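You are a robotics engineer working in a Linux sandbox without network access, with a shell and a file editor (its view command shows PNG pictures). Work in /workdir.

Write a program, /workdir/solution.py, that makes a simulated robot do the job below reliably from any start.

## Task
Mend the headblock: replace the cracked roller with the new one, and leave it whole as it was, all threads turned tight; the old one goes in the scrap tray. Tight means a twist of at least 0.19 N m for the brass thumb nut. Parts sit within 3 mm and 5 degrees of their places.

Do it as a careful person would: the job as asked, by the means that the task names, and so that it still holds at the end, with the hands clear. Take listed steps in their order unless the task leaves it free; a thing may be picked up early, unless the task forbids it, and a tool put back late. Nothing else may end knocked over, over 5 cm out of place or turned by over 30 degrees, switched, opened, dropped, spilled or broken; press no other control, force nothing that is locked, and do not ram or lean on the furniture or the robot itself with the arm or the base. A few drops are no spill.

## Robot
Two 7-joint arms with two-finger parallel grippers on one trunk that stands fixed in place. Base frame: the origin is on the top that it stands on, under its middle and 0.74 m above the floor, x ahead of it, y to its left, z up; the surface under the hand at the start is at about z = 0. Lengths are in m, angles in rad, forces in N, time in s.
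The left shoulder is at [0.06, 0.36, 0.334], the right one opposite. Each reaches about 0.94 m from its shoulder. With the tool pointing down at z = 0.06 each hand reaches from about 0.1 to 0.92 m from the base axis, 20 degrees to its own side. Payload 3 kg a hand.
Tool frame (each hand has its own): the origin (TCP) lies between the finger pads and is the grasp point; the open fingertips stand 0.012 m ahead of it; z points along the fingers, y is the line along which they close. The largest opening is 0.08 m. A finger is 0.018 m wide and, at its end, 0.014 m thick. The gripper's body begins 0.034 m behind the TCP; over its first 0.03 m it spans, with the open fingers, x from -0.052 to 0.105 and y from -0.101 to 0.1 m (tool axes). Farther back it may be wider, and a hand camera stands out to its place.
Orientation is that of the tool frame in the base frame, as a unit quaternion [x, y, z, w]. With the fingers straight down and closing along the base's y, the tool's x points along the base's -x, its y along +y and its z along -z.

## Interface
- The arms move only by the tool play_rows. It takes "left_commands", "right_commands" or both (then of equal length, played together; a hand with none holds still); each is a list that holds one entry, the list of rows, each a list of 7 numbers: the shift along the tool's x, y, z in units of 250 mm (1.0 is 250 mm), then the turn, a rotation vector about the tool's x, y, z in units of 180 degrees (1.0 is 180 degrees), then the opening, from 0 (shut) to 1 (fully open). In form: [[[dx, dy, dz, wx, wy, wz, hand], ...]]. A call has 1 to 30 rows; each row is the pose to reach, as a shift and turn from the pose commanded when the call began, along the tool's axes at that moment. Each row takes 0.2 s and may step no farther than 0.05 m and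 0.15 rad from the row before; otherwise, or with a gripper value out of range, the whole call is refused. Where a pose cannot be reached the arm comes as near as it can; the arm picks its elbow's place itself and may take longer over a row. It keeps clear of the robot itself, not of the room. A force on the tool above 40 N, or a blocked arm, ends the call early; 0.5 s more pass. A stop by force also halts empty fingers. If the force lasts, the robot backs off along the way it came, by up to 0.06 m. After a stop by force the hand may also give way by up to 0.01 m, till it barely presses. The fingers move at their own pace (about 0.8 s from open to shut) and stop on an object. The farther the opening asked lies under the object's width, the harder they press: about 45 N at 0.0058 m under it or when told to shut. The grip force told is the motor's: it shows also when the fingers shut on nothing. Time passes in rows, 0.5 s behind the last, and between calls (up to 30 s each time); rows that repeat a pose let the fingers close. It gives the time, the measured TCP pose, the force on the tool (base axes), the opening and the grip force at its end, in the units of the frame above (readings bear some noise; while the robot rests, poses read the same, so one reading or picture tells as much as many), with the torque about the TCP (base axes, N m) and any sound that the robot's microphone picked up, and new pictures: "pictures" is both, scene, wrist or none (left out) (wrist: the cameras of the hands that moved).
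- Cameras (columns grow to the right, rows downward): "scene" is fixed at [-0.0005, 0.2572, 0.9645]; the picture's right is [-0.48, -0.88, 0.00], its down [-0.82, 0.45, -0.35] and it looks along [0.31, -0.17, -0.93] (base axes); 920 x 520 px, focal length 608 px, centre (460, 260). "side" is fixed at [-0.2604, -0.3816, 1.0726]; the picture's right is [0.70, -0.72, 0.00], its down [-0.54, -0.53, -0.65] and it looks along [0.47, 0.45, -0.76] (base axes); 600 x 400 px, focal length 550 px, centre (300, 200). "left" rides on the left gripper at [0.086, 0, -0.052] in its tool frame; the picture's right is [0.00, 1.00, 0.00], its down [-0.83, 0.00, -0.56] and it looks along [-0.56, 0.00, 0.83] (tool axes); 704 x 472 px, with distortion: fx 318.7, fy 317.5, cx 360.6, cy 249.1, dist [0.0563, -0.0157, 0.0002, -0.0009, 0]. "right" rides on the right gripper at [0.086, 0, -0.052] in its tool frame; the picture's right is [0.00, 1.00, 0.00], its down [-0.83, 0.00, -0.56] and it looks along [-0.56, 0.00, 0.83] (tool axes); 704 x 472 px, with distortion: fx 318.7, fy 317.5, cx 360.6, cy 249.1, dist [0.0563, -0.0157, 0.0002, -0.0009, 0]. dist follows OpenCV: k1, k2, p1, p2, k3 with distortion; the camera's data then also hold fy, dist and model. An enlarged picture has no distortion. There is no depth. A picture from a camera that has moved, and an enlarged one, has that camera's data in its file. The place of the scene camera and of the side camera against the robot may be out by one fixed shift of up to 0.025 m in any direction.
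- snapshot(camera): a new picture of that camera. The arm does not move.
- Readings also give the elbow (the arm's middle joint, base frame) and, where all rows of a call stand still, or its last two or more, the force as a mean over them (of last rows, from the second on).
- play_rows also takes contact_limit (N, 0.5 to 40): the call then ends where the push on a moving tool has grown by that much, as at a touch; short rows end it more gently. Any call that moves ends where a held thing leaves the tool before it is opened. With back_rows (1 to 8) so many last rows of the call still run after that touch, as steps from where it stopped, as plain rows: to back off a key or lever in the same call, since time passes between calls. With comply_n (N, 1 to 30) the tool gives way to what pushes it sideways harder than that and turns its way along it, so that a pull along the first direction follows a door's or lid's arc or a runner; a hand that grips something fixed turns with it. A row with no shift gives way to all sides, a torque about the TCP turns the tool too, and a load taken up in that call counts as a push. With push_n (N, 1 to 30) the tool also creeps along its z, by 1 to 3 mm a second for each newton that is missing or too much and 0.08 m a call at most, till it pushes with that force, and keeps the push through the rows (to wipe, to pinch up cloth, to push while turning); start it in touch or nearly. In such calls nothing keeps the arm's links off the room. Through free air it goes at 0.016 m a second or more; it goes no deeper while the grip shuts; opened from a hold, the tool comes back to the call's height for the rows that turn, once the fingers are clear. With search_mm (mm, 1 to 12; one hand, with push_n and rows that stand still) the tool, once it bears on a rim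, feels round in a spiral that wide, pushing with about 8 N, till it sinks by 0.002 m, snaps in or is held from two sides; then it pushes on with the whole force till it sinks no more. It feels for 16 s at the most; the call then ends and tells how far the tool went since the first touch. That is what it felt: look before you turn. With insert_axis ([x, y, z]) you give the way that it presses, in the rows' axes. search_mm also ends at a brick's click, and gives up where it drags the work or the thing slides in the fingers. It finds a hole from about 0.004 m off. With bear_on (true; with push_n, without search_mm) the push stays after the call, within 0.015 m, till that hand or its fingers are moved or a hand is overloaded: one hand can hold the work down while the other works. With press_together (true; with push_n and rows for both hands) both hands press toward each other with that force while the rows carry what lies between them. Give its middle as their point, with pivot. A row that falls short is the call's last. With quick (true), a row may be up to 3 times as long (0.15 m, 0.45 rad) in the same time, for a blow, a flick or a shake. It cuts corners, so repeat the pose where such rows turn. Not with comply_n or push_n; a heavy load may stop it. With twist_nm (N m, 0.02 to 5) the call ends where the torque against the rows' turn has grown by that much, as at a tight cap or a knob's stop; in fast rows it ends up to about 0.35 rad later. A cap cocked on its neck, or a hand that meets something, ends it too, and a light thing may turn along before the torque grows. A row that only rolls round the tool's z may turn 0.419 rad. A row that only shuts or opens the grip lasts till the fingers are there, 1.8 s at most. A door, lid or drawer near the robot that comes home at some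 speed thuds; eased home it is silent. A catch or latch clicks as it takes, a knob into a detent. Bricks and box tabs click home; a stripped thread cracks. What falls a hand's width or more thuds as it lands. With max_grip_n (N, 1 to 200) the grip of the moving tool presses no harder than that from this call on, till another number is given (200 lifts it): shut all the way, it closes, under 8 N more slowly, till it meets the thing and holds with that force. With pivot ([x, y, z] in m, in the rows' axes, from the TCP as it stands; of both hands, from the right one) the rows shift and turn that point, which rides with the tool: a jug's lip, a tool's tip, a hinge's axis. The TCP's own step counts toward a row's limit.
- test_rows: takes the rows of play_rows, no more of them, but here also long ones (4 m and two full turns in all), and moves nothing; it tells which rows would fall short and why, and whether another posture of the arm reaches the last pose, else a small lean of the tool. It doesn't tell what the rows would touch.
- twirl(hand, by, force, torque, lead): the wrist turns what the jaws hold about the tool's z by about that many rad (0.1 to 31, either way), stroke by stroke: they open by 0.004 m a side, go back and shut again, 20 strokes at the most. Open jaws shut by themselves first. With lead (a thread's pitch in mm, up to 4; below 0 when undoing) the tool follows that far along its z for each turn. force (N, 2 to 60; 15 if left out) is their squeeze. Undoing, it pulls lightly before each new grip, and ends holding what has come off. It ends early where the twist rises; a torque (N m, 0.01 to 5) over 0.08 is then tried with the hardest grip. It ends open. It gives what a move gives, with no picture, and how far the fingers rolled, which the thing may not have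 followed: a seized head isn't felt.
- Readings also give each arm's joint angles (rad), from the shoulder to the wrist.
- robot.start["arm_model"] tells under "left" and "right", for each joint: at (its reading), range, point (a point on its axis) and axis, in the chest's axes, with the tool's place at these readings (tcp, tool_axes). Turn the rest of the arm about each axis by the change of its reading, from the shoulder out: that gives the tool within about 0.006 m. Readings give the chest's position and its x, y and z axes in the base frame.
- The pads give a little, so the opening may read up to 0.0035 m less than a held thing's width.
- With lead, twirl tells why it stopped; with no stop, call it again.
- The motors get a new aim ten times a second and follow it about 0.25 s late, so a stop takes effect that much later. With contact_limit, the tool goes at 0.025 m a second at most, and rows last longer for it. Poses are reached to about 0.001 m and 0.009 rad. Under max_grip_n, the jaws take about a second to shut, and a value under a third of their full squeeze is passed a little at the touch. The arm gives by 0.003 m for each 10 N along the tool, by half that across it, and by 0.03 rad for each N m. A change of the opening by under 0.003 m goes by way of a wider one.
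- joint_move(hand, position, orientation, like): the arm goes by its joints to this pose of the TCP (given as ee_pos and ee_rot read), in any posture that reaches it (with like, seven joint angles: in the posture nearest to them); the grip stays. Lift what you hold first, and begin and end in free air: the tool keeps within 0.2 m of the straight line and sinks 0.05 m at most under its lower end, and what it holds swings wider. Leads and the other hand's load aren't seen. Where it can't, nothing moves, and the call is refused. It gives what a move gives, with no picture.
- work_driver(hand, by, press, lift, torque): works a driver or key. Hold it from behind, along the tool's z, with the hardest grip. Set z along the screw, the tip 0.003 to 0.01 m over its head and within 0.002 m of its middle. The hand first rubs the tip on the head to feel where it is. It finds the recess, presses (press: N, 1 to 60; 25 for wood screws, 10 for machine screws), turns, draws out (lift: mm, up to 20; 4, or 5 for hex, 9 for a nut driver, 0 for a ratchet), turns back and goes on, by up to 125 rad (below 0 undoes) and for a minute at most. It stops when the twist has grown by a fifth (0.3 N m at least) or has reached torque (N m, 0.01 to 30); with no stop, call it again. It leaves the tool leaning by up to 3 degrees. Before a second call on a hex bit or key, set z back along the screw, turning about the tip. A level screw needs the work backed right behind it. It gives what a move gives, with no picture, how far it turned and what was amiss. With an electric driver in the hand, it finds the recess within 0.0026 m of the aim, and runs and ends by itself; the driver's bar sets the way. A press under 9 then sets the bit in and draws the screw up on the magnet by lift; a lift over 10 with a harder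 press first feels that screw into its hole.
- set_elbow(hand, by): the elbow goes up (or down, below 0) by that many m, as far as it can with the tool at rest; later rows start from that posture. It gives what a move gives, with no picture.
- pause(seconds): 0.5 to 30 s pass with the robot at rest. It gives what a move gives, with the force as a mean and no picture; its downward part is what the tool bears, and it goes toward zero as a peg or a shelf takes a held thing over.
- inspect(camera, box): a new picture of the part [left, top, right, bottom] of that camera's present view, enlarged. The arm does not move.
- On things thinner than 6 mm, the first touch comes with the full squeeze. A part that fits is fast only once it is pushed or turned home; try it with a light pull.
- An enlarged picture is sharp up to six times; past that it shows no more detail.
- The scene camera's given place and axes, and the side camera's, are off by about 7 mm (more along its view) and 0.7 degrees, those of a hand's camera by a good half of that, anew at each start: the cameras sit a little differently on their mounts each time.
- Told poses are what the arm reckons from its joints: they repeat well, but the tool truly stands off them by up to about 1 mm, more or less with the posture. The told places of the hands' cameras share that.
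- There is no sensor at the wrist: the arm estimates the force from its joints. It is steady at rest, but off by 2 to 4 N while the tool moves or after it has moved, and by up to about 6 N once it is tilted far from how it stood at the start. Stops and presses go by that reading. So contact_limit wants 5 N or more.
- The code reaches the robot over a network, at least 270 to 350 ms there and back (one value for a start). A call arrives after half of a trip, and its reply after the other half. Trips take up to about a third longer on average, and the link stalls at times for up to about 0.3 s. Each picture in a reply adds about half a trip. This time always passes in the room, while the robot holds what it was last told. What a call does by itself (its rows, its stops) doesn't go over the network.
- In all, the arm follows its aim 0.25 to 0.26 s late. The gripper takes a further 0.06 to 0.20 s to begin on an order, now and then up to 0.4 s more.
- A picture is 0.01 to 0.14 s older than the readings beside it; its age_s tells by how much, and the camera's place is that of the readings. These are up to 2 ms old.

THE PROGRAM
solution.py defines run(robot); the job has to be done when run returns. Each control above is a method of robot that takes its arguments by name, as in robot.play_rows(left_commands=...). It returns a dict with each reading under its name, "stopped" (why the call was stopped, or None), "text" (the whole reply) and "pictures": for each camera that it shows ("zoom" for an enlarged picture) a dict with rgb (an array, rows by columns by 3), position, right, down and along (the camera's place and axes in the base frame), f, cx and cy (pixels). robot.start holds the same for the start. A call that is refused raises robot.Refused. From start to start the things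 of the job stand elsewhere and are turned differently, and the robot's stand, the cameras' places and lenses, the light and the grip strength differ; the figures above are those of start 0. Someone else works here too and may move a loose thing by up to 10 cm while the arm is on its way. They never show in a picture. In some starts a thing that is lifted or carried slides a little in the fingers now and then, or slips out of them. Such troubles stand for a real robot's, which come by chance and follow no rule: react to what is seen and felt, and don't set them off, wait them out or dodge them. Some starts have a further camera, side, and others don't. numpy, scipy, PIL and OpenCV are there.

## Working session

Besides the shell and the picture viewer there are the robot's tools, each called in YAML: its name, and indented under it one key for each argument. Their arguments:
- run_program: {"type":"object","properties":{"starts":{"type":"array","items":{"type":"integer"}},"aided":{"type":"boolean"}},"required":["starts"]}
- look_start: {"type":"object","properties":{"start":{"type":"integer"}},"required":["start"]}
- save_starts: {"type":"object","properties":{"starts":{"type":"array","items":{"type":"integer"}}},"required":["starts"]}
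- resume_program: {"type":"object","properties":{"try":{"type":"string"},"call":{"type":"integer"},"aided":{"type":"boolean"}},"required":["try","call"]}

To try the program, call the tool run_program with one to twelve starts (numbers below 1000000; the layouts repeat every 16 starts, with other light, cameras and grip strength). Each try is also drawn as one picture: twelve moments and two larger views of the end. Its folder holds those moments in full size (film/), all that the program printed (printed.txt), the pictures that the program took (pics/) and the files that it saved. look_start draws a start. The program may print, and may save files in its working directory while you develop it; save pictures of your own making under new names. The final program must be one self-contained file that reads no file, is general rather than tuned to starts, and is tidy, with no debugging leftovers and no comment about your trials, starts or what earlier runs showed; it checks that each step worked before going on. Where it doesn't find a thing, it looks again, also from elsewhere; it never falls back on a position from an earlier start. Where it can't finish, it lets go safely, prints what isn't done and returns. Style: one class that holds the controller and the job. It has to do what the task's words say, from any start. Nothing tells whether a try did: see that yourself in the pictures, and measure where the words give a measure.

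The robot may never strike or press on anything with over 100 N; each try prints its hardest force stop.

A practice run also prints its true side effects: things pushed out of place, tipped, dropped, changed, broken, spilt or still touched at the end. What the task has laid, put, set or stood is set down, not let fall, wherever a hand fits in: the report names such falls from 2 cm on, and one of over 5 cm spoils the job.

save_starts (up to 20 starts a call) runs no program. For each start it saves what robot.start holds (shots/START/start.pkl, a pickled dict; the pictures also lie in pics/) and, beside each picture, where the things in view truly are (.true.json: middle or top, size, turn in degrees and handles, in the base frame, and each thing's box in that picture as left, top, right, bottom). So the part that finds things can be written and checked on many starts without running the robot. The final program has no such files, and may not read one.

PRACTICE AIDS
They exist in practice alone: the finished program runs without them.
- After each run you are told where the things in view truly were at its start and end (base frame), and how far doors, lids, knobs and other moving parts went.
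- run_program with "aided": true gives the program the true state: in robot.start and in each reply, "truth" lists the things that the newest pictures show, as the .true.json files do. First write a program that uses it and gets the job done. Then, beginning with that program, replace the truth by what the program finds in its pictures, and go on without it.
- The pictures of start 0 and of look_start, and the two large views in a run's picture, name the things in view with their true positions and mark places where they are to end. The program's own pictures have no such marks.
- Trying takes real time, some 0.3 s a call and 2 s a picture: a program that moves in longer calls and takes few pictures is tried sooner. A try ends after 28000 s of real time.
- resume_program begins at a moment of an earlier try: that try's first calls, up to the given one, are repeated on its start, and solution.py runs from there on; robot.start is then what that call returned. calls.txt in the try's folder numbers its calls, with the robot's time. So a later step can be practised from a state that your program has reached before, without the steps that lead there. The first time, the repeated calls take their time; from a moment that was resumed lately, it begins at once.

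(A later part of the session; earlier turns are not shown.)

run_program:
  starts: [238,239,240,241,242,244,245,247]

```text
start 238: the program ran to its end; ended at 1012 s after 433 calls; force stops 0; side effects: none; picture: runs/052_start238/film.png
truly, at the start (base frame, m): headblock middle [0.267, 0.136, 0.035], turned -106.0 degrees; new roller middle [0.296, 0.352, 0.014], turned -165.0 degrees; head cover middle [0.267, 0.136, 0.053], turned -106.0 degrees; brass thumb nut middle [0.288, 0.211, 0.065], turned -106.0 degrees; brass thumb nut middle [0.245, 0.061, 0.065], turned -106.0 degrees; cracked roller middle [0.245, 0.105, 0.034], turned -106.0 degrees; scrap tray top [0.291, -0.128, 0.004], turned -58.0 degrees; headblock leaflet middle [0.532, 0.141, 0.133], turned -99.0 degrees; green tile block middle [0.56, 0.46, 0.048], turned 89.0 degrees; green tour shirt middle [0.343, 0.591, 0.032], its own corners (two of the hem, then the upper outer ends) [[0.264, 0.587, 0.001], [0.336, 0.595, 0.001], [0.392, 0.493, 0.001], [0.288, 0.668, 0.001]], the middle of its top edge [0.427, 0.569, 0.005], 20% lying open; step one key middle [0.443, 0.789, 0.123], slid to -0.0 (shut 0.0, open 0.003); step two key middle [0.485, 0.789, 0.123], slid to -0.0 (shut 0.0, open 0.003); step three key middle [0.527, 0.789, 0.123], slid to -0.0 (shut 0.0, open 0.003); step four key middle [0.569, 0.789, 0.123], slid to -0.0 (shut 0.0, open 0.003); step five key middle [0.611, 0.789, 0.123], slid to -0.0 (shut 0.0, open 0.003); fifth c synthesiser key middle [0.275, 0.795, 0.124], turned to -0.0 degrees (shut 0.0, open 4.0)
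truly, at the end (base frame, m): headblock middle [0.267, 0.133, 0.035], turned -106.0 degrees; new roller middle [0.246, 0.102, 0.034], turned 170.0 degrees; head cover middle [0.268, 0.133, 0.052], turned -105.0 degrees; brass thumb nut middle [0.289, 0.208, 0.065], turned -46.0 degrees; brass thumb nut middle [0.246, 0.058, 0.065], turned -89.0 degrees; cracked roller middle [0.292, -0.129, 0.014], turned -55.0 degrees; scrap tray top [0.291, -0.128, 0.004], turned -58.0 degrees; scrap tray middle [0.291, -0.128, 0.014], turned -58.0 degrees; red tour shirt middle [0.337, -0.369, 0.032], its own corners (two of the hem, then the upper outer ends) [[0.416, -0.365, 0.001], [0.344, -0.373, 0.001], [0.288, -0.271, 0.001], [0.392, -0.446, 0.001]], the middle of its top edge [0.253, -0.347, 0.005], 20% lying open; headblock leaflet middle [0.532, 0.141, 0.133], turned -99.0 degrees; red pedal lead middle [0.305, -0.491, -0.009]; yellow pedal lead middle [0.305, -0.507, -0.009]; green pedal lead middle [0.305, -0.523, -0.009]; green tile block middle [0.56, 0.46, 0.048], turned 89.0 degrees; step four key middle [0.569, 0.789, 0.123], slid to -0.0 (shut 0.0, open 0.003)
truly, parts that move: step one key slides from 0 (shut) to 3 (open) mm: -0 at the start, -0 to -0 on the way, -0 at the end; step two key slides from 0 (shut) to 3 (open) mm: -0 at the start, -0 to -0 on the way, -0 at the end; step three key slides from 0 (shut) to 3 (open) mm: -0 at the start, -0 to -0 on the way, -0 at the end; step four key slides from 0 (shut) to 3 (open) mm: -0 at the start, -0 to -0 on the way, -0 at the end; step five key slides from 0 (shut) to 3 (open) mm: -0 at the start, -0 to -0 on the way, -0 at the end; fifth c synthesiser key turns from 0 (shut) to 4 (open) degrees: -0 at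 the start, -0 to -0 on the way, -0 at the end; fourth b synthesiser key turns from 0 (shut) to 4 (open) degrees: -0 at the start, -0 to -0 on the way, -0 at the end
put the cover on: the cover slipped out of the fingers.
The headblock is mended.

start 239: the program ran to its end; ended at 998 s after 408 calls; force stops 0; side effects: none; picture: runs/052_start239/film.png
truly, at the start (base frame, m): headblock middle [0.213, 0.116, 0.035], turned -76.0 degrees; new roller middle [0.332, 0.354, 0.01], turned 139.0 degrees; head cover middle [0.213, 0.116, 0.053], turned -76.0 degrees; brass thumb nut middle [0.194, 0.192, 0.065], turned -76.0 degrees; brass thumb nut middle [0.231, 0.04, 0.065], turned -76.0 degrees; cracked roller middle [0.209, 0.078, 0.034], turned -76.0 degrees; scrap tray top [0.274, -0.143, 0.004], turned -77.0 degrees; headblock leaflet middle [0.498, 0.123, 0.133], turned -98.0 degrees; green tile block middle [0.51, 0.46, 0.048], turned 89.0 degrees; green tour shirt middle [0.293, 0.591, 0.032], its own corners (two of the hem, then the upper outer ends) [[0.214, 0.587, 0.001], [0.286, 0.595, 0.001], [0.342, 0.493, 0.001], [0.238, 0.668, 0.001]], the middle of its top edge [0.377, 0.569, 0.005], 20% lying open; step three key middle [0.477, 0.789, 0.123], slid to -0.0 (shut 0.0, open 0.003); step four key middle [0.519, 0.789, 0.123], slid to -0.0 (shut 0.0, open 0.003); step two key middle [0.435, 0.789, 0.123], slid to -0.0 (shut 0.0, open 0.003); step five key middle [0.561, 0.789, 0.123], slid to -0.0 (shut 0.0, open 0.003); step one key middle [0.393, 0.789, 0.123], slid to -0.0 (shut 0.0, open 0.003); step six key middle [0.603, 0.789, 0.123], slid to -0.0 (shut 0.0, open 0.003)
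truly, at the end (base frame, m): headblock middle [0.212, 0.116, 0.035], turned -76.0 degrees; new roller middle [0.209, 0.078, 0.034], turned 104.0 degrees; head cover middle [0.213, 0.115, 0.052], turned -76.0 degrees; brass thumb nut middle [0.194, 0.192, 0.065], turned -41.0 degrees; brass thumb nut middle [0.231, 0.04, 0.065], turned 167.0 degrees; cracked roller middle [0.291, -0.137, 0.014], turned -56.0 degrees; scrap tray top [0.274, -0.143, 0.004], turned -76.0 degrees; scrap tray middle [0.274, -0.143, 0.014], turned -76.0 degrees; red tour shirt middle [0.287, -0.369, 0.032], its own corners (two of the hem, then the upper outer ends) [[0.366, -0.365, 0.001], [0.294, -0.373, 0.001], [0.238, -0.271, 0.001], [0.342, -0.446, 0.001]], the middle of its top edge [0.203, -0.347, 0.005], 20% lying open; headblock leaflet middle [0.498, 0.123, 0.133], turned -98.0 degrees; red pedal lead middle [0.255, -0.491, -0.009]; yellow pedal lead middle [0.255, -0.507, -0.009]; green pedal lead middle [0.255, -0.523, -0.009]; green tile block middle [0.51, 0.46, 0.048], turned 89.0 degrees; step five key middle [0.561, 0.789, 0.123], slid to -0.0 (shut 0.0, open 0.003); step six key middle [0.603, 0.789, 0.123], slid to -0.0 (shut 0.0, open 0.003)
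truly, parts that move: step three key slides from 0 (shut) to 3 (open) mm: -0 at the start, -0 to -0 on the way, -0 at the end; step four key slides from 0 (shut) to 3 (open) mm: -0 at the start, -0 to -0 on the way, -0 at the end; step two key slides from 0 (shut) to 3 (open) mm: -0 at the start, -0 to -0 on the way, -0 at the end; step five key slides from 0 (shut) to 3 (open) mm: -0 at the start, -0 to -0 on the way, -0 at the end; step one key slides from 0 (shut) to 3 (open) mm: -0 at the start, -0 to -0 on the way, -0 at the end; step six key slides from 0 (shut) to 3 (open) mm: -0 at the start, -0 to -0 on the way, -0 at the end
The headblock is mended.

start 240: the program ran to its end; ended at 1063 s after 464 calls; force stops 0; side effects: none; picture: runs/052_start240/film.png
truly, at the start (base frame, m): headblock middle [0.311, 0.155, 0.035], turned -96.0 degrees; new roller middle [0.209, 0.159, 0.01], turned -91.0 degrees; head cover middle [0.311, 0.155, 0.053], turned -96.0 degrees; brass thumb nut middle [0.319, 0.233, 0.065], turned -96.0 degrees; brass thumb nut middle [0.303, 0.078, 0.065], turned -96.0 degrees; cracked roller middle [0.296, 0.121, 0.034], turned -96.0 degrees; scrap tray top [0.183, -0.045, 0.004], turned -176.0 degrees; headblock leaflet middle [0.501, 0.133, 0.133], turned -88.0 degrees; green tile block middle [0.51, 0.46, 0.048], turned 89.0 degrees; green tour shirt middle [0.293, 0.591, 0.032], its own corners (two of the hem, then the upper outer ends) [[0.214, 0.587, 0.001], [0.286, 0.595, 0.001], [0.342, 0.493, 0.001], [0.238, 0.668, 0.001]], the middle of its top edge [0.377, 0.569, 0.005], 20% lying open; step three key middle [0.477, 0.789, 0.123], slid to -0.0 (shut 0.0, open 0.003); step four key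 middle [0.519, 0.789, 0.123], slid to -0.0 (shut 0.0, open 0.003); step two key middle [0.435, 0.789, 0.123], slid to -0.0 (shut 0.0, open 0.003); step five key middle [0.561, 0.789, 0.123], slid to -0.0 (shut 0.0, open 0.003); step one key middle [0.393, 0.789, 0.123], slid to -0.0 (shut 0.0, open 0.003); step six key middle [0.603, 0.789, 0.123], slid to -0.0 (shut 0.0, open 0.003)
truly, at the end (base frame, m): headblock middle [0.313, 0.156, 0.035], turned -96.0 degrees; new roller middle [0.298, 0.122, 0.034], turned -127.0 degrees; head cover middle [0.312, 0.156, 0.053], turned -96.0 degrees; brass thumb nut middle [0.321, 0.233, 0.065], turned 163.0 degrees; brass thumb nut middle [0.305, 0.078, 0.065], turned -48.0 degrees; cracked roller middle [0.181, -0.044, 0.014], turned -116.0 degrees; scrap tray top [0.182, -0.045, 0.004], turned -176.0 degrees; scrap tray middle [0.182, -0.045, 0.014], turned -176.0 degrees; headblock leaflet middle [0.501, 0.133, 0.133], turned -88.0 degrees; red tour shirt middle [0.287, -0.369, 0.032], its own corners (two of the hem, then the upper outer ends) [[0.366, -0.365, 0.001], [0.294, -0.373, 0.001], [0.238, -0.271, 0.001], [0.342, -0.446, 0.001]], the middle of its top edge [0.203, -0.347, 0.005], 20% lying open; green spares tray middle [0.22, 0.361, 0.006], turned -78.0 degrees; green tile block middle [0.51, 0.46, 0.048], turned 89.0 degrees; step five key middle [0.561, 0.789, 0.123], slid to -0.0 (shut 0.0, open 0.003); step six key middle [0.603, 0.789, 0.123], slid to -0.0 (shut 0.0, open 0.003)
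truly, parts that move: step three key slides from 0 (shut) to 3 (open) mm: -0 at the start, -0 to -0 on the way, -0 at the end; step four key slides from 0 (shut) to 3 (open) mm: -0 at the start, -0 to -0 on the way, -0 at the end; step two key slides from 0 (shut) to 3 (open) mm: -0 at the start, -0 to -0 on the way, -0 at the end; step five key slides from 0 (shut) to 3 (open) mm: -0 at the start, -0 to -0 on the way, -0 at the end; step one key slides from 0 (shut) to 3 (open) mm: -0 at the start, -0 to -0 on the way, -0 at the end; step six key slides from 0 (shut) to 3 (open) mm: -0 at the start, -0 to -0 on the way, -0 at the end
put the cover on: the cover slipped out of the fingers.
do up the first nut: the nut slipped out of the fingers.
The headblock is mended.

start 241: the program ran to its end; ended at 1066 s after 439 calls; force stops 0; side effects: none; picture: runs/052_start241/film.png
truly, at the start (base frame, m): headblock middle [0.308, 0.093, 0.035], turned -122.0 degrees; new roller middle [0.303, 0.262, 0.01], turned -50.0 degrees; head cover middle [0.308, 0.093, 0.053], turned -122.0 degrees; brass thumb nut middle [0.35, 0.159, 0.065], turned -122.0 degrees; brass thumb nut middle [0.267, 0.027, 0.065], turned -122.0 degrees; cracked roller middle [0.279, 0.069, 0.034], turned -122.0 degrees; scrap tray top [0.308, -0.149, 0.004], turned -90.0 degrees; green tile block middle [0.56, 0.46, 0.048], turned 89.0 degrees; headblock leaflet middle [0.544, 0.193, 0.133], turned -97.0 degrees; green spares tray middle [0.304, 0.376, 0.006], turned -94.0 degrees; green tour shirt middle [0.343, 0.591, 0.032], its own corners (two of the hem, then the upper outer ends) [[0.264, 0.587, 0.001], [0.336, 0.595, 0.001], [0.392, 0.493, 0.001],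 [0.288, 0.668, 0.001]], the middle of its top edge [0.427, 0.569, 0.005], 20% lying open; scrap tray middle [0.308, -0.149, 0.014], turned -90.0 degrees
truly, at the end (base frame, m): headblock middle [0.31, 0.092, 0.035], turned -122.0 degrees; new roller middle [0.281, 0.067, 0.034], turned -18.0 degrees; head cover middle [0.311, 0.092, 0.052], turned -121.0 degrees; brass thumb nut middle [0.351, 0.158, 0.065], turned -127.0 degrees; brass thumb nut middle [0.269, 0.025, 0.065], turned -63.0 degrees; cracked roller middle [0.308, -0.148, 0.014], turned 155.0 degrees; scrap tray top [0.308, -0.149, 0.004], turned -90.0 degrees; scrap tray middle [0.308, -0.149, 0.014], turned -90.0 degrees; red tour shirt middle [0.337, -0.369, 0.032], its own corners (two of the hem, then the upper outer ends) [[0.416, -0.365, 0.001], [0.344, -0.373, 0.001], [0.288, -0.271, 0.001], [0.392, -0.446, 0.001]], the middle of its top edge [0.253, -0.347, 0.005], 20% lying open; red pedal lead middle [0.305, -0.491, -0.009]; yellow pedal lead middle [0.305, -0.507, -0.009]; green pedal lead middle [0.305, -0.523, -0.009]; headblock leaflet middle [0.544, 0.193, 0.133], turned -97.0 degrees; blue pedal lead middle [0.305, -0.54, -0.009]; green tile block middle [0.56, 0.46, 0.048], turned 89.0 degrees
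put the cover on: the seat of the cover does not show.
The headblock is mended.

start 242: the program ran to its end; ended at 989 s after 408 calls; force stops 0; side effects: none; picture: runs/052_start242/film.png
truly, at the start (base frame, m): headblock middle [0.366, 0.168, 0.035], turned -88.0 degrees; new roller middle [0.256, 0.208, 0.01], turned -175.0 degrees; head cover middle [0.366, 0.168, 0.053], turned -88.0 degrees; brass thumb nut middle [0.363, 0.246, 0.065], turned -88.0 degrees; brass thumb nut middle [0.369, 0.09, 0.065], turned -88.0 degrees; cracked roller middle [0.356, 0.131, 0.034], turned -88.0 degrees; scrap tray top [0.288, -0.103, 0.004], turned 72.0 degrees; green tile block middle [0.56, 0.46, 0.048], turned 89.0 degrees; green tour shirt middle [0.343, 0.591, 0.032], its own corners (two of the hem, then the upper outer ends) [[0.264, 0.587, 0.001], [0.336, 0.595, 0.001], [0.392, 0.493, 0.001], [0.288, 0.668, 0.001]], the middle of its top edge [0.427, 0.569, 0.005], 20% lying open; headblock leaflet middle [0.538, 0.107, 0.133], turned -90.0 degrees; step three key middle [0.527, 0.789, 0.123], slid to -0.0 (shut 0.0, open 0.003); green spares tray middle [0.296, 0.38, 0.006], turned -82.0 degrees; step four key middle [0.569, 0.789, 0.123], slid to -0.0 (shut 0.0, open 0.003); step five key middle [0.611, 0.789, 0.123], slid to -0.0 (shut 0.0, open 0.003); step six key middle [0.653, 0.789, 0.123], slid to -0.0 (shut 0.0, open 0.003); step seven key middle [0.695, 0.789, 0.123], slid to -0.0 (shut 0.0, open 0.003)
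truly, at the end (base frame, m): headblock middle [0.367, 0.165, 0.035], turned -88.0 degrees; new roller middle [0.357, 0.129, 0.034], turned 149.0 degrees; head cover middle [0.368, 0.165, 0.052], turned -88.0 degrees; brass thumb nut middle [0.365, 0.243, 0.065], turned 9.0 degrees; brass thumb nut middle [0.37, 0.087, 0.065], turned -85.0 degrees; cracked roller middle [0.289, -0.102, 0.014], turned -116.0 degrees; scrap tray top [0.288, -0.104, 0.004], turned 72.0 degrees; scrap tray middle [0.288, -0.104, 0.014], turned 72.0 degrees; red tour shirt middle [0.337, -0.369, 0.032], its own corners (two of the hem, then the upper outer ends) [[0.416, -0.365, 0.001], [0.344, -0.373, 0.001], [0.288, -0.271, 0.001], [0.392, -0.446, 0.001]], the middle of its top edge [0.253, -0.347, 0.005], 20% lying open; headblock leaflet middle [0.538, 0.107, 0.133], turned -90.0 degrees; red pedal lead middle [0.305, -0.491, -0.009]; green tile block middle [0.56, 0.46, 0.048], turned 89.0 degrees; yellow pedal lead middle [0.305, -0.507, -0.009]; step four key middle [0.569, 0.789, 0.123], slid to -0.0 (shut 0.0, open 0.003)
truly, parts that move: step three key slides from 0 (shut) to 3 (open) mm: -0 at the start, -0 to -0 on the way, -0 at the end; step four key slides from 0 (shut) to 3 (open) mm: -0 at the start, -0 to -0 on the way, -0 at the end; step five key slides from 0 (shut) to 3 (open) mm: -0 at the start, -0 to -0 on the way, -0 at the end; step six key slides from 0 (shut) to 3 (open) mm: -0 at the start, -0 to -0 on the way, -0 at the end; step seven key slides from 0 (shut) to 3 (open) mm: -0 at the start, -0 to -0 on the way, -0 at the end
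The headblock is mended.

start 244: the program ran to its end; ended at 1253 s after 569 calls; force stops 0; side effects: none; picture: runs/052_start244/film.png
truly, at the start (base frame, m): headblock middle [0.337, -0.009, 0.035], turned -89.0 degrees; new roller middle [0.235, 0.133, 0.01], turned -106.0 degrees; head cover middle [0.337, -0.009, 0.053], turned -89.0 degrees; brass thumb nut middle [0.337, 0.069, 0.065], turned -89.0 degrees; brass thumb nut middle [0.338, -0.087, 0.065], turned -89.0 degrees; cracked roller middle [0.326, -0.045, 0.034], turned -89.0 degrees; scrap tray top [0.147, -0.086, 0.004], turned -61.0 degrees; headblock leaflet middle [0.543, -0.045, 0.133], turned -86.0 degrees; green tile block middle [0.56, 0.36, 0.048], turned 89.0 degrees; green spares tray middle [0.326, 0.263, 0.006], turned -107.0 degrees; red tour shirt middle [0.337, -0.469, 0.032], its own corners (two of the hem, then the upper outer ends) [[0.416, -0.465, 0.001], [0.344, -0.473, 0.001], [0.288, -0.371, 0.001], [0.392, -0.546, 0.001]], the middle of its top edge [0.253, -0.447, 0.005], 20% lying open; green tour shirt middle [0.343, 0.491, 0.032], its own corners (two of the hem, then the upper outer ends) [[0.264, 0.487, 0.001], [0.336, 0.495, 0.001], [0.392, 0.393, 0.001], [0.288, 0.568, 0.001]], the middle of its top edge [0.427, 0.469, 0.005], 20% lying open
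truly, at the end (base frame, m): headblock middle [0.342, -0.01, 0.035], turned -91.0 degrees; new roller middle [0.329, -0.046, 0.034], turned -142.0 degrees; head cover middle [0.342, -0.01, 0.052], turned -91.0 degrees; brass thumb nut middle [0.343, 0.068, 0.065], turned 137.0 degrees; brass thumb nut middle [0.341, -0.088, 0.065], turned 170.0 degrees; cracked roller middle [0.148, -0.085, 0.014], turned 125.0 degrees; scrap tray top [0.147, -0.086, 0.004], turned -61.0 degrees; scrap tray middle [0.147, -0.086, 0.014], turned -61.0 degrees; green spares tray middle [0.326, 0.263, 0.006], turned -107.0 degrees; headblock leaflet middle [0.554, -0.04, 0.133], turned -89.0 degrees
truly, parts that move: step four key slides from 0 (shut) to 3 (open) mm: -0 at the start, -0 to -0 on the way, -0 at the end; step three key slides from 0 (shut) to 3 (open) mm: -0 at the start, -0 to -0 on the way, -0 at the end; step two key slides from 0 (shut) to 3 (open) mm: -0 at the start, -0 to -0 on the way, -0 at the end; step seven key slides from 0 (shut) to 3 (open) mm: -0 at the start, -0 to -0 on the way, -0 at the end; step one key slides from 0 (shut) to 3 (open) mm: -0 at the start, -0 to -0 on the way, -0 at the end; step eight key slides from 0 (shut) to 3 (open) mm: -0 at the start, -0 to -0 on the way, -0 at the end; drum machine voice knob turns from 0 (shut) to 120 (open) degrees: 0 at the start, 0 to 0 on the way, 0 at the end; step five key slides from 0 (shut) to 3 (open) mm: -0 at the start, -0 to -0 on the way, -0 at the end
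do up the first nut: the nut does not lie as it seemed to.
The headblock is mended.

start 245: the program ran to its end; ended at 989 s after 416 calls; force stops 1, the hardest at 40 N; side effects: none; picture: runs/052_start245/film.png
truly, at the start (base frame, m): headblock middle [0.216, 0.125, 0.035], turned -92.0 degrees; new roller middle [0.228, 0.34, 0.014], turned 18.0 degrees; head cover middle [0.216, 0.125, 0.053], turned -92.0 degrees; brass thumb nut middle [0.218, 0.203, 0.065], turned -92.0 degrees; brass thumb nut middle [0.214, 0.047, 0.065], turned -92.0 degrees; cracked roller middle [0.203, 0.089, 0.034], turned -92.0 degrees; scrap tray top [0.229, -0.088, 0.004], turned -65.0 degrees; headblock leaflet middle [0.463, 0.12, 0.133], turned -84.0 degrees; green spares tray middle [0.265, 0.34, 0.006], turned -90.0 degrees; green tile block middle [0.56, 0.46, 0.048], turned 89.0 degrees; green tour shirt middle [0.343, 0.591, 0.032], its own corners (two of the hem, then the upper outer ends) [[0.264, 0.587, 0.001], [0.336, 0.595, 0.001], [0.392, 0.493, 0.001], [0.288, 0.668, 0.001]], the middle of its top edge [0.427, 0.569, 0.005], 20% lying open; plectrum tin middle [0.14, 0.5, 0.008], turned -87.0 degrees; step one key middle [0.443, 0.789, 0.123], slid to -0.0 (shut 0.0, open 0.003); fifth c synthesiser key middle [0.275, 0.795, 0.124], turned to -0.0 degrees (shut 0.0, open 4.0); fourth b synthesiser key middle [0.252, 0.789, 0.124], turned to -0.0 degrees (shut 0.0, open 4.0); fourth a synthesiser key middle [0.227, 0.781, 0.123], turned to -0.0 degrees (shut 0.0, open 4.0)
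truly, at the end (base frame, m): headblock middle [0.217, 0.122, 0.035], turned -92.0 degrees; new roller middle [0.204, 0.086, 0.034], turned -18.0 degrees; head cover middle [0.217, 0.123, 0.052], turned -92.0 degrees; brass thumb nut middle [0.219, 0.2, 0.065], turned -53.0 degrees; brass thumb nut middle [0.214, 0.044, 0.065], turned -104.0 degrees; cracked roller middle [0.231, -0.09, 0.014], turned 176.0 degrees; scrap tray top [0.229, -0.089, 0.004], turned -65.0 degrees; scrap tray middle [0.229, -0.089, 0.014], turned -65.0 degrees; headblock leaflet middle [0.463, 0.12, 0.133], turned -84.0 degrees; red tour shirt middle [0.337, -0.369, 0.032], its own corners (two of the hem, then the upper outer ends) [[0.416, -0.365, 0.001], [0.344, -0.373, 0.001], [0.288, -0.271, 0.001], [0.392, -0.446, 0.001]], the middle of its top edge [0.253, -0.347, 0.005], 20% lying open; green tile block middle [0.56, 0.46, 0.048], turned 89.0 degrees; step four key middle [0.569, 0.789, 0.123], slid to -0.0 (shut 0.0, open 0.003); step five key middle [0.611, 0.789, 0.123], slid to -0.0 (shut 0.0, open 0.003)
truly, parts that move: step one key slides from 0 (shut) to 3 (open) mm: -0 at the start, -0 to -0 on the way, -0 at the end; fifth c synthesiser key turns from 0 (shut) to 4 (open) degrees: -0 at the start, -0 to -0 on the way, -0 at the end; fourth b synthesiser key turns from 0 (shut) to 4 (open) degrees: -0 at the start, -0 to -0 on the way, -0 at the end; fourth a synthesiser key turns from 0 (shut) to 4 (open) degrees: -0 at the start, -0 to -0 on the way, -0 at the end; step four key slides from 0 (shut) to 3 (open) mm: -0 at the start, -0 to -0 on the way, -0 at the end; step five key slides from 0 (shut) to 3 (open) mm: -0 at the start, -0 to -0 on the way, -0 at the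 end; fourth g synthesiser key turns from 0 (shut) to 4 (open) degrees: -0 at the start, -0 to -0 on the way, -0 at the end
The headblock is mended.

start 247: the program ran to its end; ended at 1373 s after 601 calls; force stops 0; side effects: none; picture: runs/052_start247/film.png
truly, at the start (base frame, m): headblock middle [0.165, 0.152, 0.035], turned -85.0 degrees; new roller middle [0.357, 0.175, 0.01], turned -49.0 degrees; head cover middle [0.165, 0.152, 0.053], turned -85.0 degrees; brass thumb nut middle [0.158, 0.23, 0.065], turned -85.0 degrees; brass thumb nut middle [0.172, 0.074, 0.065], turned -85.0 degrees; cracked roller middle [0.156, 0.115, 0.034], turned -85.0 degrees; scrap tray top [0.32, -0.002, 0.004], turned 0.0 degrees; headblock leaflet middle [0.541, 0.1, 0.133], turned -98.0 degrees; green tour shirt middle [0.343, 0.591, 0.032], its own corners (two of the hem, then the upper outer ends) [[0.264, 0.587, 0.001], [0.336, 0.595, 0.001], [0.392, 0.493, 0.001], [0.288, 0.668, 0.001]], the middle of its top edge [0.427, 0.569, 0.005], 20% lying open; green tile block middle [0.56, 0.46, 0.048], turned 89.0 degrees; green spares tray middle [0.318, 0.375, 0.006], turned -88.0 degrees; step one key middle [0.443, 0.789, 0.123], slid to -0.0 (shut 0.0, open 0.003); step two key middle [0.485, 0.789, 0.123], slid to -0.0 (shut 0.0, open 0.003); fifth c synthesiser key middle [0.275, 0.795, 0.124], turned to -0.0 degrees (shut 0.0, open 4.0); step three key middle [0.527, 0.789, 0.123], slid to -0.0 (shut 0.0, open 0.003); scrap tray middle [0.32, -0.002, 0.014], turned 0.0 degrees
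truly, at the end (base frame, m): headblock middle [0.166, 0.153, 0.035], turned -84.0 degrees; new roller middle [0.158, 0.116, 0.034], turned -78.0 degrees; head cover middle [0.167, 0.154, 0.052], turned -85.0 degrees; brass thumb nut middle [0.159, 0.231, 0.065], turned 149.0 degrees; brass thumb nut middle [0.174, 0.076, 0.065], turned -165.0 degrees; cracked roller middle [0.321, 0.0, 0.014], turned -122.0 degrees; scrap tray top [0.32, -0.002, 0.004], turned 0.0 degrees; scrap tray middle [0.32, -0.002, 0.014], turned 0.0 degrees; headblock leaflet middle [0.541, 0.1, 0.133], turned -98.0 degrees; red tour shirt middle [0.337, -0.369, 0.032], its own corners (two of the hem, then the upper outer ends) [[0.416, -0.365, 0.001], [0.344, -0.373, 0.001], [0.288, -0.271, 0.001], [0.392, -0.446, 0.001]], the middle of its top edge [0.253, -0.347, 0.005], 20% lying open; green spares tray middle [0.318, 0.375, 0.006], turned -88.0 degrees; green tile block middle [0.56, 0.46, 0.048], turned 89.0 degrees; step four key middle [0.569, 0.789, 0.123], slid to -0.0 (shut 0.0, open 0.003)
truly, parts that move: step one key slides from 0 (shut) to 3 (open) mm: -0 at the start, -0 to -0 on the way, -0 at the end; step two key slides from 0 (shut) to 3 (open) mm: -0 at the start, -0 to -0 on the way, -0 at the end; fifth c synthesiser key turns from 0 (shut) to 4 (open) degrees: -0 at the start, -0 to -0 on the way, -0 at the end; step three key slides from 0 (shut) to 3 (open) mm: -0 at the start, -0 to -0 on the way, -0 at the end; step four key slides from 0 (shut) to 3 (open) mm: -0 at the start, -0 to -0 on the way, -0 at the end
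The headblock is mended.
```

```bash
cd /workdir; grep -v sight runs/052_start244/log.txt | cut -c1-200 | head -150
```

```text
0.0 STEP find the headblock
8.2 look 1 [0.2798 0.0507 0.3604]
12.6 look 2 [ 0.3012 -0.151   0.419 ]
16.1 look 3 [0.3003 0.1205 0.4006]
16.1 plan 0 margin 0.101 room 0.126 [ 0.3459 -0.0107  0.21  ] yaw 0 lean 0.00
22.9 look 4 [ 0.3457 -0.0105  0.2093]
22.9 plan 0 margin 0.099 room 0.044 [ 0.3607 -0.0158  0.125 ] yaw 0 lean 0.00
25.9 look 5 [ 0.3605 -0.0158  0.1251]
25.9 plan 0 margin 0.088 room 0.080 [ 0.3357 -0.0161  0.15  ] yaw 60 lean 0.00
30.1 look 6 [ 0.3354 -0.0161  0.1498]
30.1 plan 0 margin 0.094 room 0.066 [ 0.3382 -0.0058  0.14  ] yaw 120 lean 0.00
34.0 look 7 [ 0.338  -0.0058  0.1399]
34.0 plan 0 margin 0.086 room 0.044 [ 0.3208 -0.0075  0.125 ] yaw -180 lean 0.00
38.1 look 8 [ 0.3206 -0.0072  0.1248]
38.1 plan 0 margin 0.102 room 0.116 [ 0.3404 -0.0015  0.2   ] yaw -180 lean 0.00
41.1 look 9 [ 0.3401 -0.0009  0.2002]
41.1 MOUNT [-0.1023 -0.0441 -0.0727] [7.5274 0.2585 3.5711] [0.7667 0.7535 0.7816 0.7595 0.8967 0.9025] [0.7405 0.7453 0.7798 0.7692 0.8974 0.9054] [ 0.3381 -0.0088  0.    ]
41.1 STEP take off the first nut
51.5 look 10 [0.2805 0.0496 0.3609]
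55.8 look 11 [ 0.3009 -0.1501  0.4197]
59.0 look 12 [0.2993 0.1201 0.3997]
59.0 plan 13 margin 0.055 room 0.037 [0.3373 0.0692 0.0725] yaw 23 lean 0.00
64.7 look 13 [0.3373 0.0691 0.192 ]
64.7 block q 0.87 s 409 [ 0.3381 -0.0086 -0.    ] [-0.0955  0.1237 -0.0485] turn 0.01 
66.4 look 14 [0.3375 0.0689 0.1122]
66.4 fetch nut q 0.83 [0.3373 0.0693 0.0649] [ 0.0668 -0.0594 -0.0667] 
70.7 lower gap -0.2 off [0.2 0.2] [-0.8  1.3  1.6]
72.7 shut 48 0.0244 37.8 [ 0.1 -1.   1.4]
72.7 proud -0.06760748686338025 0.0
80.2 regrip 0.0244 [0.3379 0.0693 0.0734] [ 0.9 -3.2  1.2] -0.08
81.3 shut 14 0.0246 16.3 [ 0.3 -1.5  0.9]
95.0 regrip 0.0246 [0.3383 0.0688 0.074 ] [ 1.3 -3.1  1. ] -0.15
108.8 regrip 0.0246 [0.3382 0.0689 0.0744] [ 0.7 -3.8  3.1] -0.09
122.5 regrip 0.0246 [0.3381 0.0691 0.0754] [ 0.6 -2.8  2.3] -0.07
135.8 regrip 0.0246 [0.3377 0.069  0.076 ] [ 0.8 -3.1  2.5] -0.07
149.6 regrip 0.0246 [0.3374 0.0688 0.0772] [ 0.7 -2.8  4.8] -0.06
163.3 regrip 0.0246 [0.3381 0.0691 0.0774] [-0.6 -2.2  0.8] -0.12
176.6 regrip 0.0246 [0.3378 0.069  0.0783] [ 0.4 -1.3  1.7] -0.15
189.7 regrip 0.0246 [0.338  0.0696 0.079 ] [0.4 0.5 1.7] -0.1
196.5 look 15 [0.3379 0.069  0.079 ]
196.5 grip nut q 0.88 [ 0.2759  0.4945  0.322   0.0064 -0.1501  0.0003] w 0.0246 
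196.5 proud 6.208336688883764 5.8
198.7 shut 38 0.0244 36.0 [ 0.8 -2.6  1.4]
199.9 look 16 [0.3378 0.0691 0.0832]
199.9 grip nut q 0.89 [0.0362 0.3553 0.6224 0.004  0.0151 0.0002] w 0.0244 
199.9 away True q 0.85 -> 0.79 [-0.0087  0.1114 -0.3019] [ 1.5 -1.9 -1.3]
202.5 plan 8 margin 0.033 room 0.023 [ 0.381  -0.2504  0.0194] yaw 30 lean 0.00
213.8 look 17 [ 0.3811 -0.2496  0.0558]
213.8 grip nut q 0.97 [-0.36   -0.2446  0.4235  0.0015  0.2979 -0.0001] w 0.0244 
218.1 stop stopped in row 9 (right hand): the force on the tool changed by as much as was asked; the commanded pose now lies on the row's line, as far along as the tool got [ 0.3804 -0.2504  0.0165] [
218.1 lower gap 0.7 off [-0.1 -0. ] [-1.5 -0.3  2.7]
220.8 STEP take off the second nut
226.1 look 18 [0.2805 0.0502 0.3605]
230.5 look 19 [ 0.2998 -0.1506  0.4196]
233.8 look 20 [0.3004 0.1201 0.4001]
241.5 HAND left
244.4 plan 0 margin 0.108 room 0.126 [ 0.3381 -0.0086  0.21  ] yaw 1 lean 0.00
247.0 look 21 [ 0.3378 -0.0086  0.21  ]
247.0 plan 0 margin 0.108 room 0.044 [ 0.3555 -0.0061  0.125 ] yaw 1 lean 0.00
250.0 look 22 [ 0.3556 -0.0065  0.1248]
250.0 plan 0 margin 0.098 room 0.080 [ 0.3309 -0.0064  0.15  ] yaw -59 lean 0.00
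254.1 look 23 [ 0.3306 -0.0059  0.1498]
254.1 plan 0 margin 0.100 room 0.066 [ 0.3318 -0.0101  0.14  ] yaw -119 lean 0.00
258.1 look 24 [ 0.3317 -0.0101  0.1397]
258.1 plan 0 margin 0.092 room 0.044 [ 0.3194 -0.0047  0.125 ] yaw -179 lean 0.00
261.8 look 25 [ 0.3194 -0.005   0.1253]
261.8 plan 0 margin 0.111 room 0.111 [ 0.3453 -0.0124  0.2   ] yaw -179 lean 0.00
264.4 look 26 [ 0.3458 -0.0124  0.1999]
264.4 MOUNT [-0.2451  0.2405 -0.1828] [-3.7011  7.1247  1.4354] [0.8372 0.8097 0.8278 0.8383 0.903  0.9082] [0.8378 0.8132 0.7287 0.853  0.9126 0.9119] [ 0.3381 -0.0093  0.    ]
264.4 plan 3 margin 0.041 room 0.044 [ 0.3383 -0.0873  0.0725] yaw 158 lean 0.00
268.4 look 27 [ 0.3376 -0.0873  0.1922]
268.4 block q 0.94 s 367 [ 0.3385 -0.0091 -0.0003] [ 0.4861  0.2597 -0.2893] turn 0.06 
270.7 look 28 [ 0.3392 -0.0873  0.112 ]
270.7 fetch nut q 0.91 [ 0.3393 -0.087   0.0656] [0.4344 0.0811 0.6478] 
275.0 lower gap 0.4 off [-0.4  0.1] [-0.3 -0.4  0.9]
277.1 shut 48 0.0244 37.6 [-1.  -1.8  0.2]
277.1 proud 0.6486310753614222 0.0
284.9 regrip 0.0244 [ 0.3388 -0.0869  0.0729] [-1.8 -0.5  0. ] -0.05
286.4 shut 14 0.0246 16.2 [-1.7 -0.7  0.3]
299.8 regrip 0.0246 [ 0.3389 -0.0868  0.0739] [ 0.1 -0.6 -0.6] -0.09
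313.1 regrip 0.0246 [ 0.3396 -0.0868  0.0743] [-0.1  0.5 -0.6] -0.09
326.3 regrip 0.0246 [ 0.339  -0.0866  0.0756] [ 0.2 -0.5 -1.1] -0.12
339.6 regrip 0.0246 [ 0.3391 -0.0867  0.0762] [-1.  -0.2 -0.3] 0.13
353.0 regrip 0.0246 [ 0.3391 -0.0865  0.0768] [-1.2 -0.2 -0.2] 0.0
366.2 regrip 0.0246 [ 0.3394 -0.087   0.0779] [-0.9 -0.7 -1.5] -0.1
379.5 regrip 0.0246 [ 0.339  -0.0864  0.0787] [-0.8  0.3 -0.1] 0.03
392.7 regrip 0.0246 [ 0.3391 -0.0865  0.0787] [ 0.4 -0.3 -0.1] 0.0
399.6 look 29 [ 0.3391 -0.0864  0.0791]
399.6 grip nut q 1.00 [ 0.4659 -0.5901  0.2624 -0.0086 -0.1112 -0.0003] w 0.0246 
399.6 proud 5.98816928450524 5.8
401.7 shut 38 0.0244 37.2 [-0.9 -0.6 -0.5]
403.0 look 30 [ 0.3391 -0.0866  0.0836]
403.0 grip nut q 0.97 [ 0.0864 -0.2433 -0.0986 -0.0022  0.3245  0.0001] w 0.0244 
403.0 away True q 0.92 -> 0.94 [0.2125 0.0208 0.0455] [-1.2 -1.  -0.4]
405.6 plan 0 margin 0.031 room 0.022 [0.221  0.0108 0.019 ] yaw -0 lean -0.00
409.3 look 31 [0.2208 0.0118 0.0556]
409.3 grip nut q 1.00 [-0.0205 -0.3398 -0.7137 -0.0048 -0.1414  0.0001] w 0.0244 
413.6 stop stopped in row 9 (left hand): the force on the tool changed by as much as was asked; the commanded pose now lies on the row's line, as far along as the tool got [0.2209 0.0113 0.0147] [0.22
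413.6 lower gap 0.4 off [-0.1  0.1] [-1.8  2.   5.5]
416.3 STEP take off the cover
420.1 look 32 [ 0.2799 -0.0494  0.3601]
424.7 look 33 [0.3003 0.1506 0.4195]
428.1 look 34 [ 0.3002 -0.1205  0.4003]
428.1 plan 1 margin 0.104 room 0.009 [ 0.3385 -0.0091  0.061 ] yaw -90 lean 0.00
432.6 look 35 [ 0.3388 -0.0091  0.1805]
432.6 block q 0.88 s 213 [ 0.3386 -0.0085  0.0002] [0.0814 0.6045 0.1612] turn 0.30 
434.4 look 36 [ 0.338  -0.0088  0.1015]
434.4 fetch cover q 0.79 [ 0.3382 -0.0093  0.0525] [-0.376  -0.8384 -0.038 ] 
438.8 lower gap 0.0 off [-0.4 -0.4] [-1.   0.1  0. ]
440.7 shut 38 0.0496 38.0 [-2.2 -0.2 -1.6]
442.8 plan 56 margin 0.116 room 0.029 [ 0.2995 -0.2103  0.0181] yaw -150 lean -0.00
446.9 look 37 [ 0.2997 -0.2111  0.0541]
446.9 grip cover q 0.59 [ 0.1535 -0.1989  1.2124 -0.0003 -0.3689 -0.1755] w 0.0496 
452.2 stop stopped in row 10 (left hand): the force on the tool changed by as much as was asked; the commanded pose now lies on the row's line, as far along as the tool got [ 0.2997 -0.2118  0.0142] [
452.2 lower gap -1.1 off [ 0.3 -1.2] [-1.   0.1 -1. ]
454.7 STEP look into the headblock
462.1 look 38 [ 0.28   -0.0498  0.3601]
466.5 look 39 [0.2999 0.1491 0.4197]
469.8 look 40 [ 0.3006 -0.1208  0.4   ]
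469.8 plan 81 margin 0.104 room 0.114 [ 0.3386 -0.0085  0.18  ] yaw -90 lean 0.00
474.5 look 41 [ 0.3397 -0.0076  0.1806]
474.5 block q 0.69 s 349 [ 0.3383 -0.009  -0.    ] [-0.3388 -0.5527 -0.0291] turn 179.95 
474.5 STEP put the cracked roller in the scrap tray
480.8 look 42 [ 0.2791 -0.0498  0.3598]
485.2 look 43 [0.3008 0.1499 0.42  ]
488.4 look 44 [ 0.3004 -0.1205  0.4003]
488.4 plan 74 margin 0.030 room 0.111 [ 0.1895 -0.0145  0.18  ] yaw -120 lean 0.00
493.0 look 45 [ 0.1891 -0.0139  0.1795]
493.0 plan 0 margin 0.118 room 0.005 [ 0.3266 -0.0451  0.0445] yaw -35 lean 0.00
497.1 look 46 [ 0.3264 -0.0456  0.1645]
497.1 block q 0.51 s 286 [ 0.3384 -0.0088  0.0003] [0.1166 0.1957 0.3454] turn -0.41 
499.7 look 47 [ 0.3265 -0.0451  0.0845]
499.7 fetch cracked roller q 0.77 [ 0.3267 -0.0457  0.0343] [ 0.2576 -0.8566  0.2665] 
504.0 lower gap -0.2 off [-0.1 -0.3] [-1.2  0.2  0.5]
505.4 shut 38 0.031 38.0 [-0.5  0.5  0.8]
507.5 plan 18 margin 0.036 room 0.012 [ 0.1481 -0.0853  0.0281] yaw 180 lean -0.00
515.2 look 48 [ 0.1481 -0.0853  0.0649]
515.2 grip cracked roller q 0.94 [ 0.2383  0.2837  0.4793 -0.0632  0.153   0.0027] w 0.031 
519.7 stop stopped in row 9 (left hand): the force on the tool changed by as much as was asked; the commanded pose now lies on the row's line, as far along as the tool got [ 0.1479 -0.0851  0.0246] [ 
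519.7 lower gap -0.0 off [ 0.  -0.1] [-0.3  0.6 -0.1]
522.4 plan 56 margin 0.043 room 0.139 [ 0.2282 -0.0853  0.18  ] yaw 180 lean 0.00
524.5 look 49 [ 0.2278 -0.0859  0.1795]
524.5 STEP put the new roller on
531.5 look 50 [ 0.2797 -0.0499  0.3602]
535.9 look 51 [0.2998 0.1498 0.42  ]
539.2 look 52 [ 0.3    -0.1204  0.3998]
545.5 HAND right
548.5 plan 4 margin 0.094 room 0.019 [0.2365 0.1333 0.0205] yaw 0 lean 0.00
551.7 look 53 [0.2362 0.133  0.1407]
553.8 look 54 [0.2368 0.134  0.0597]
```

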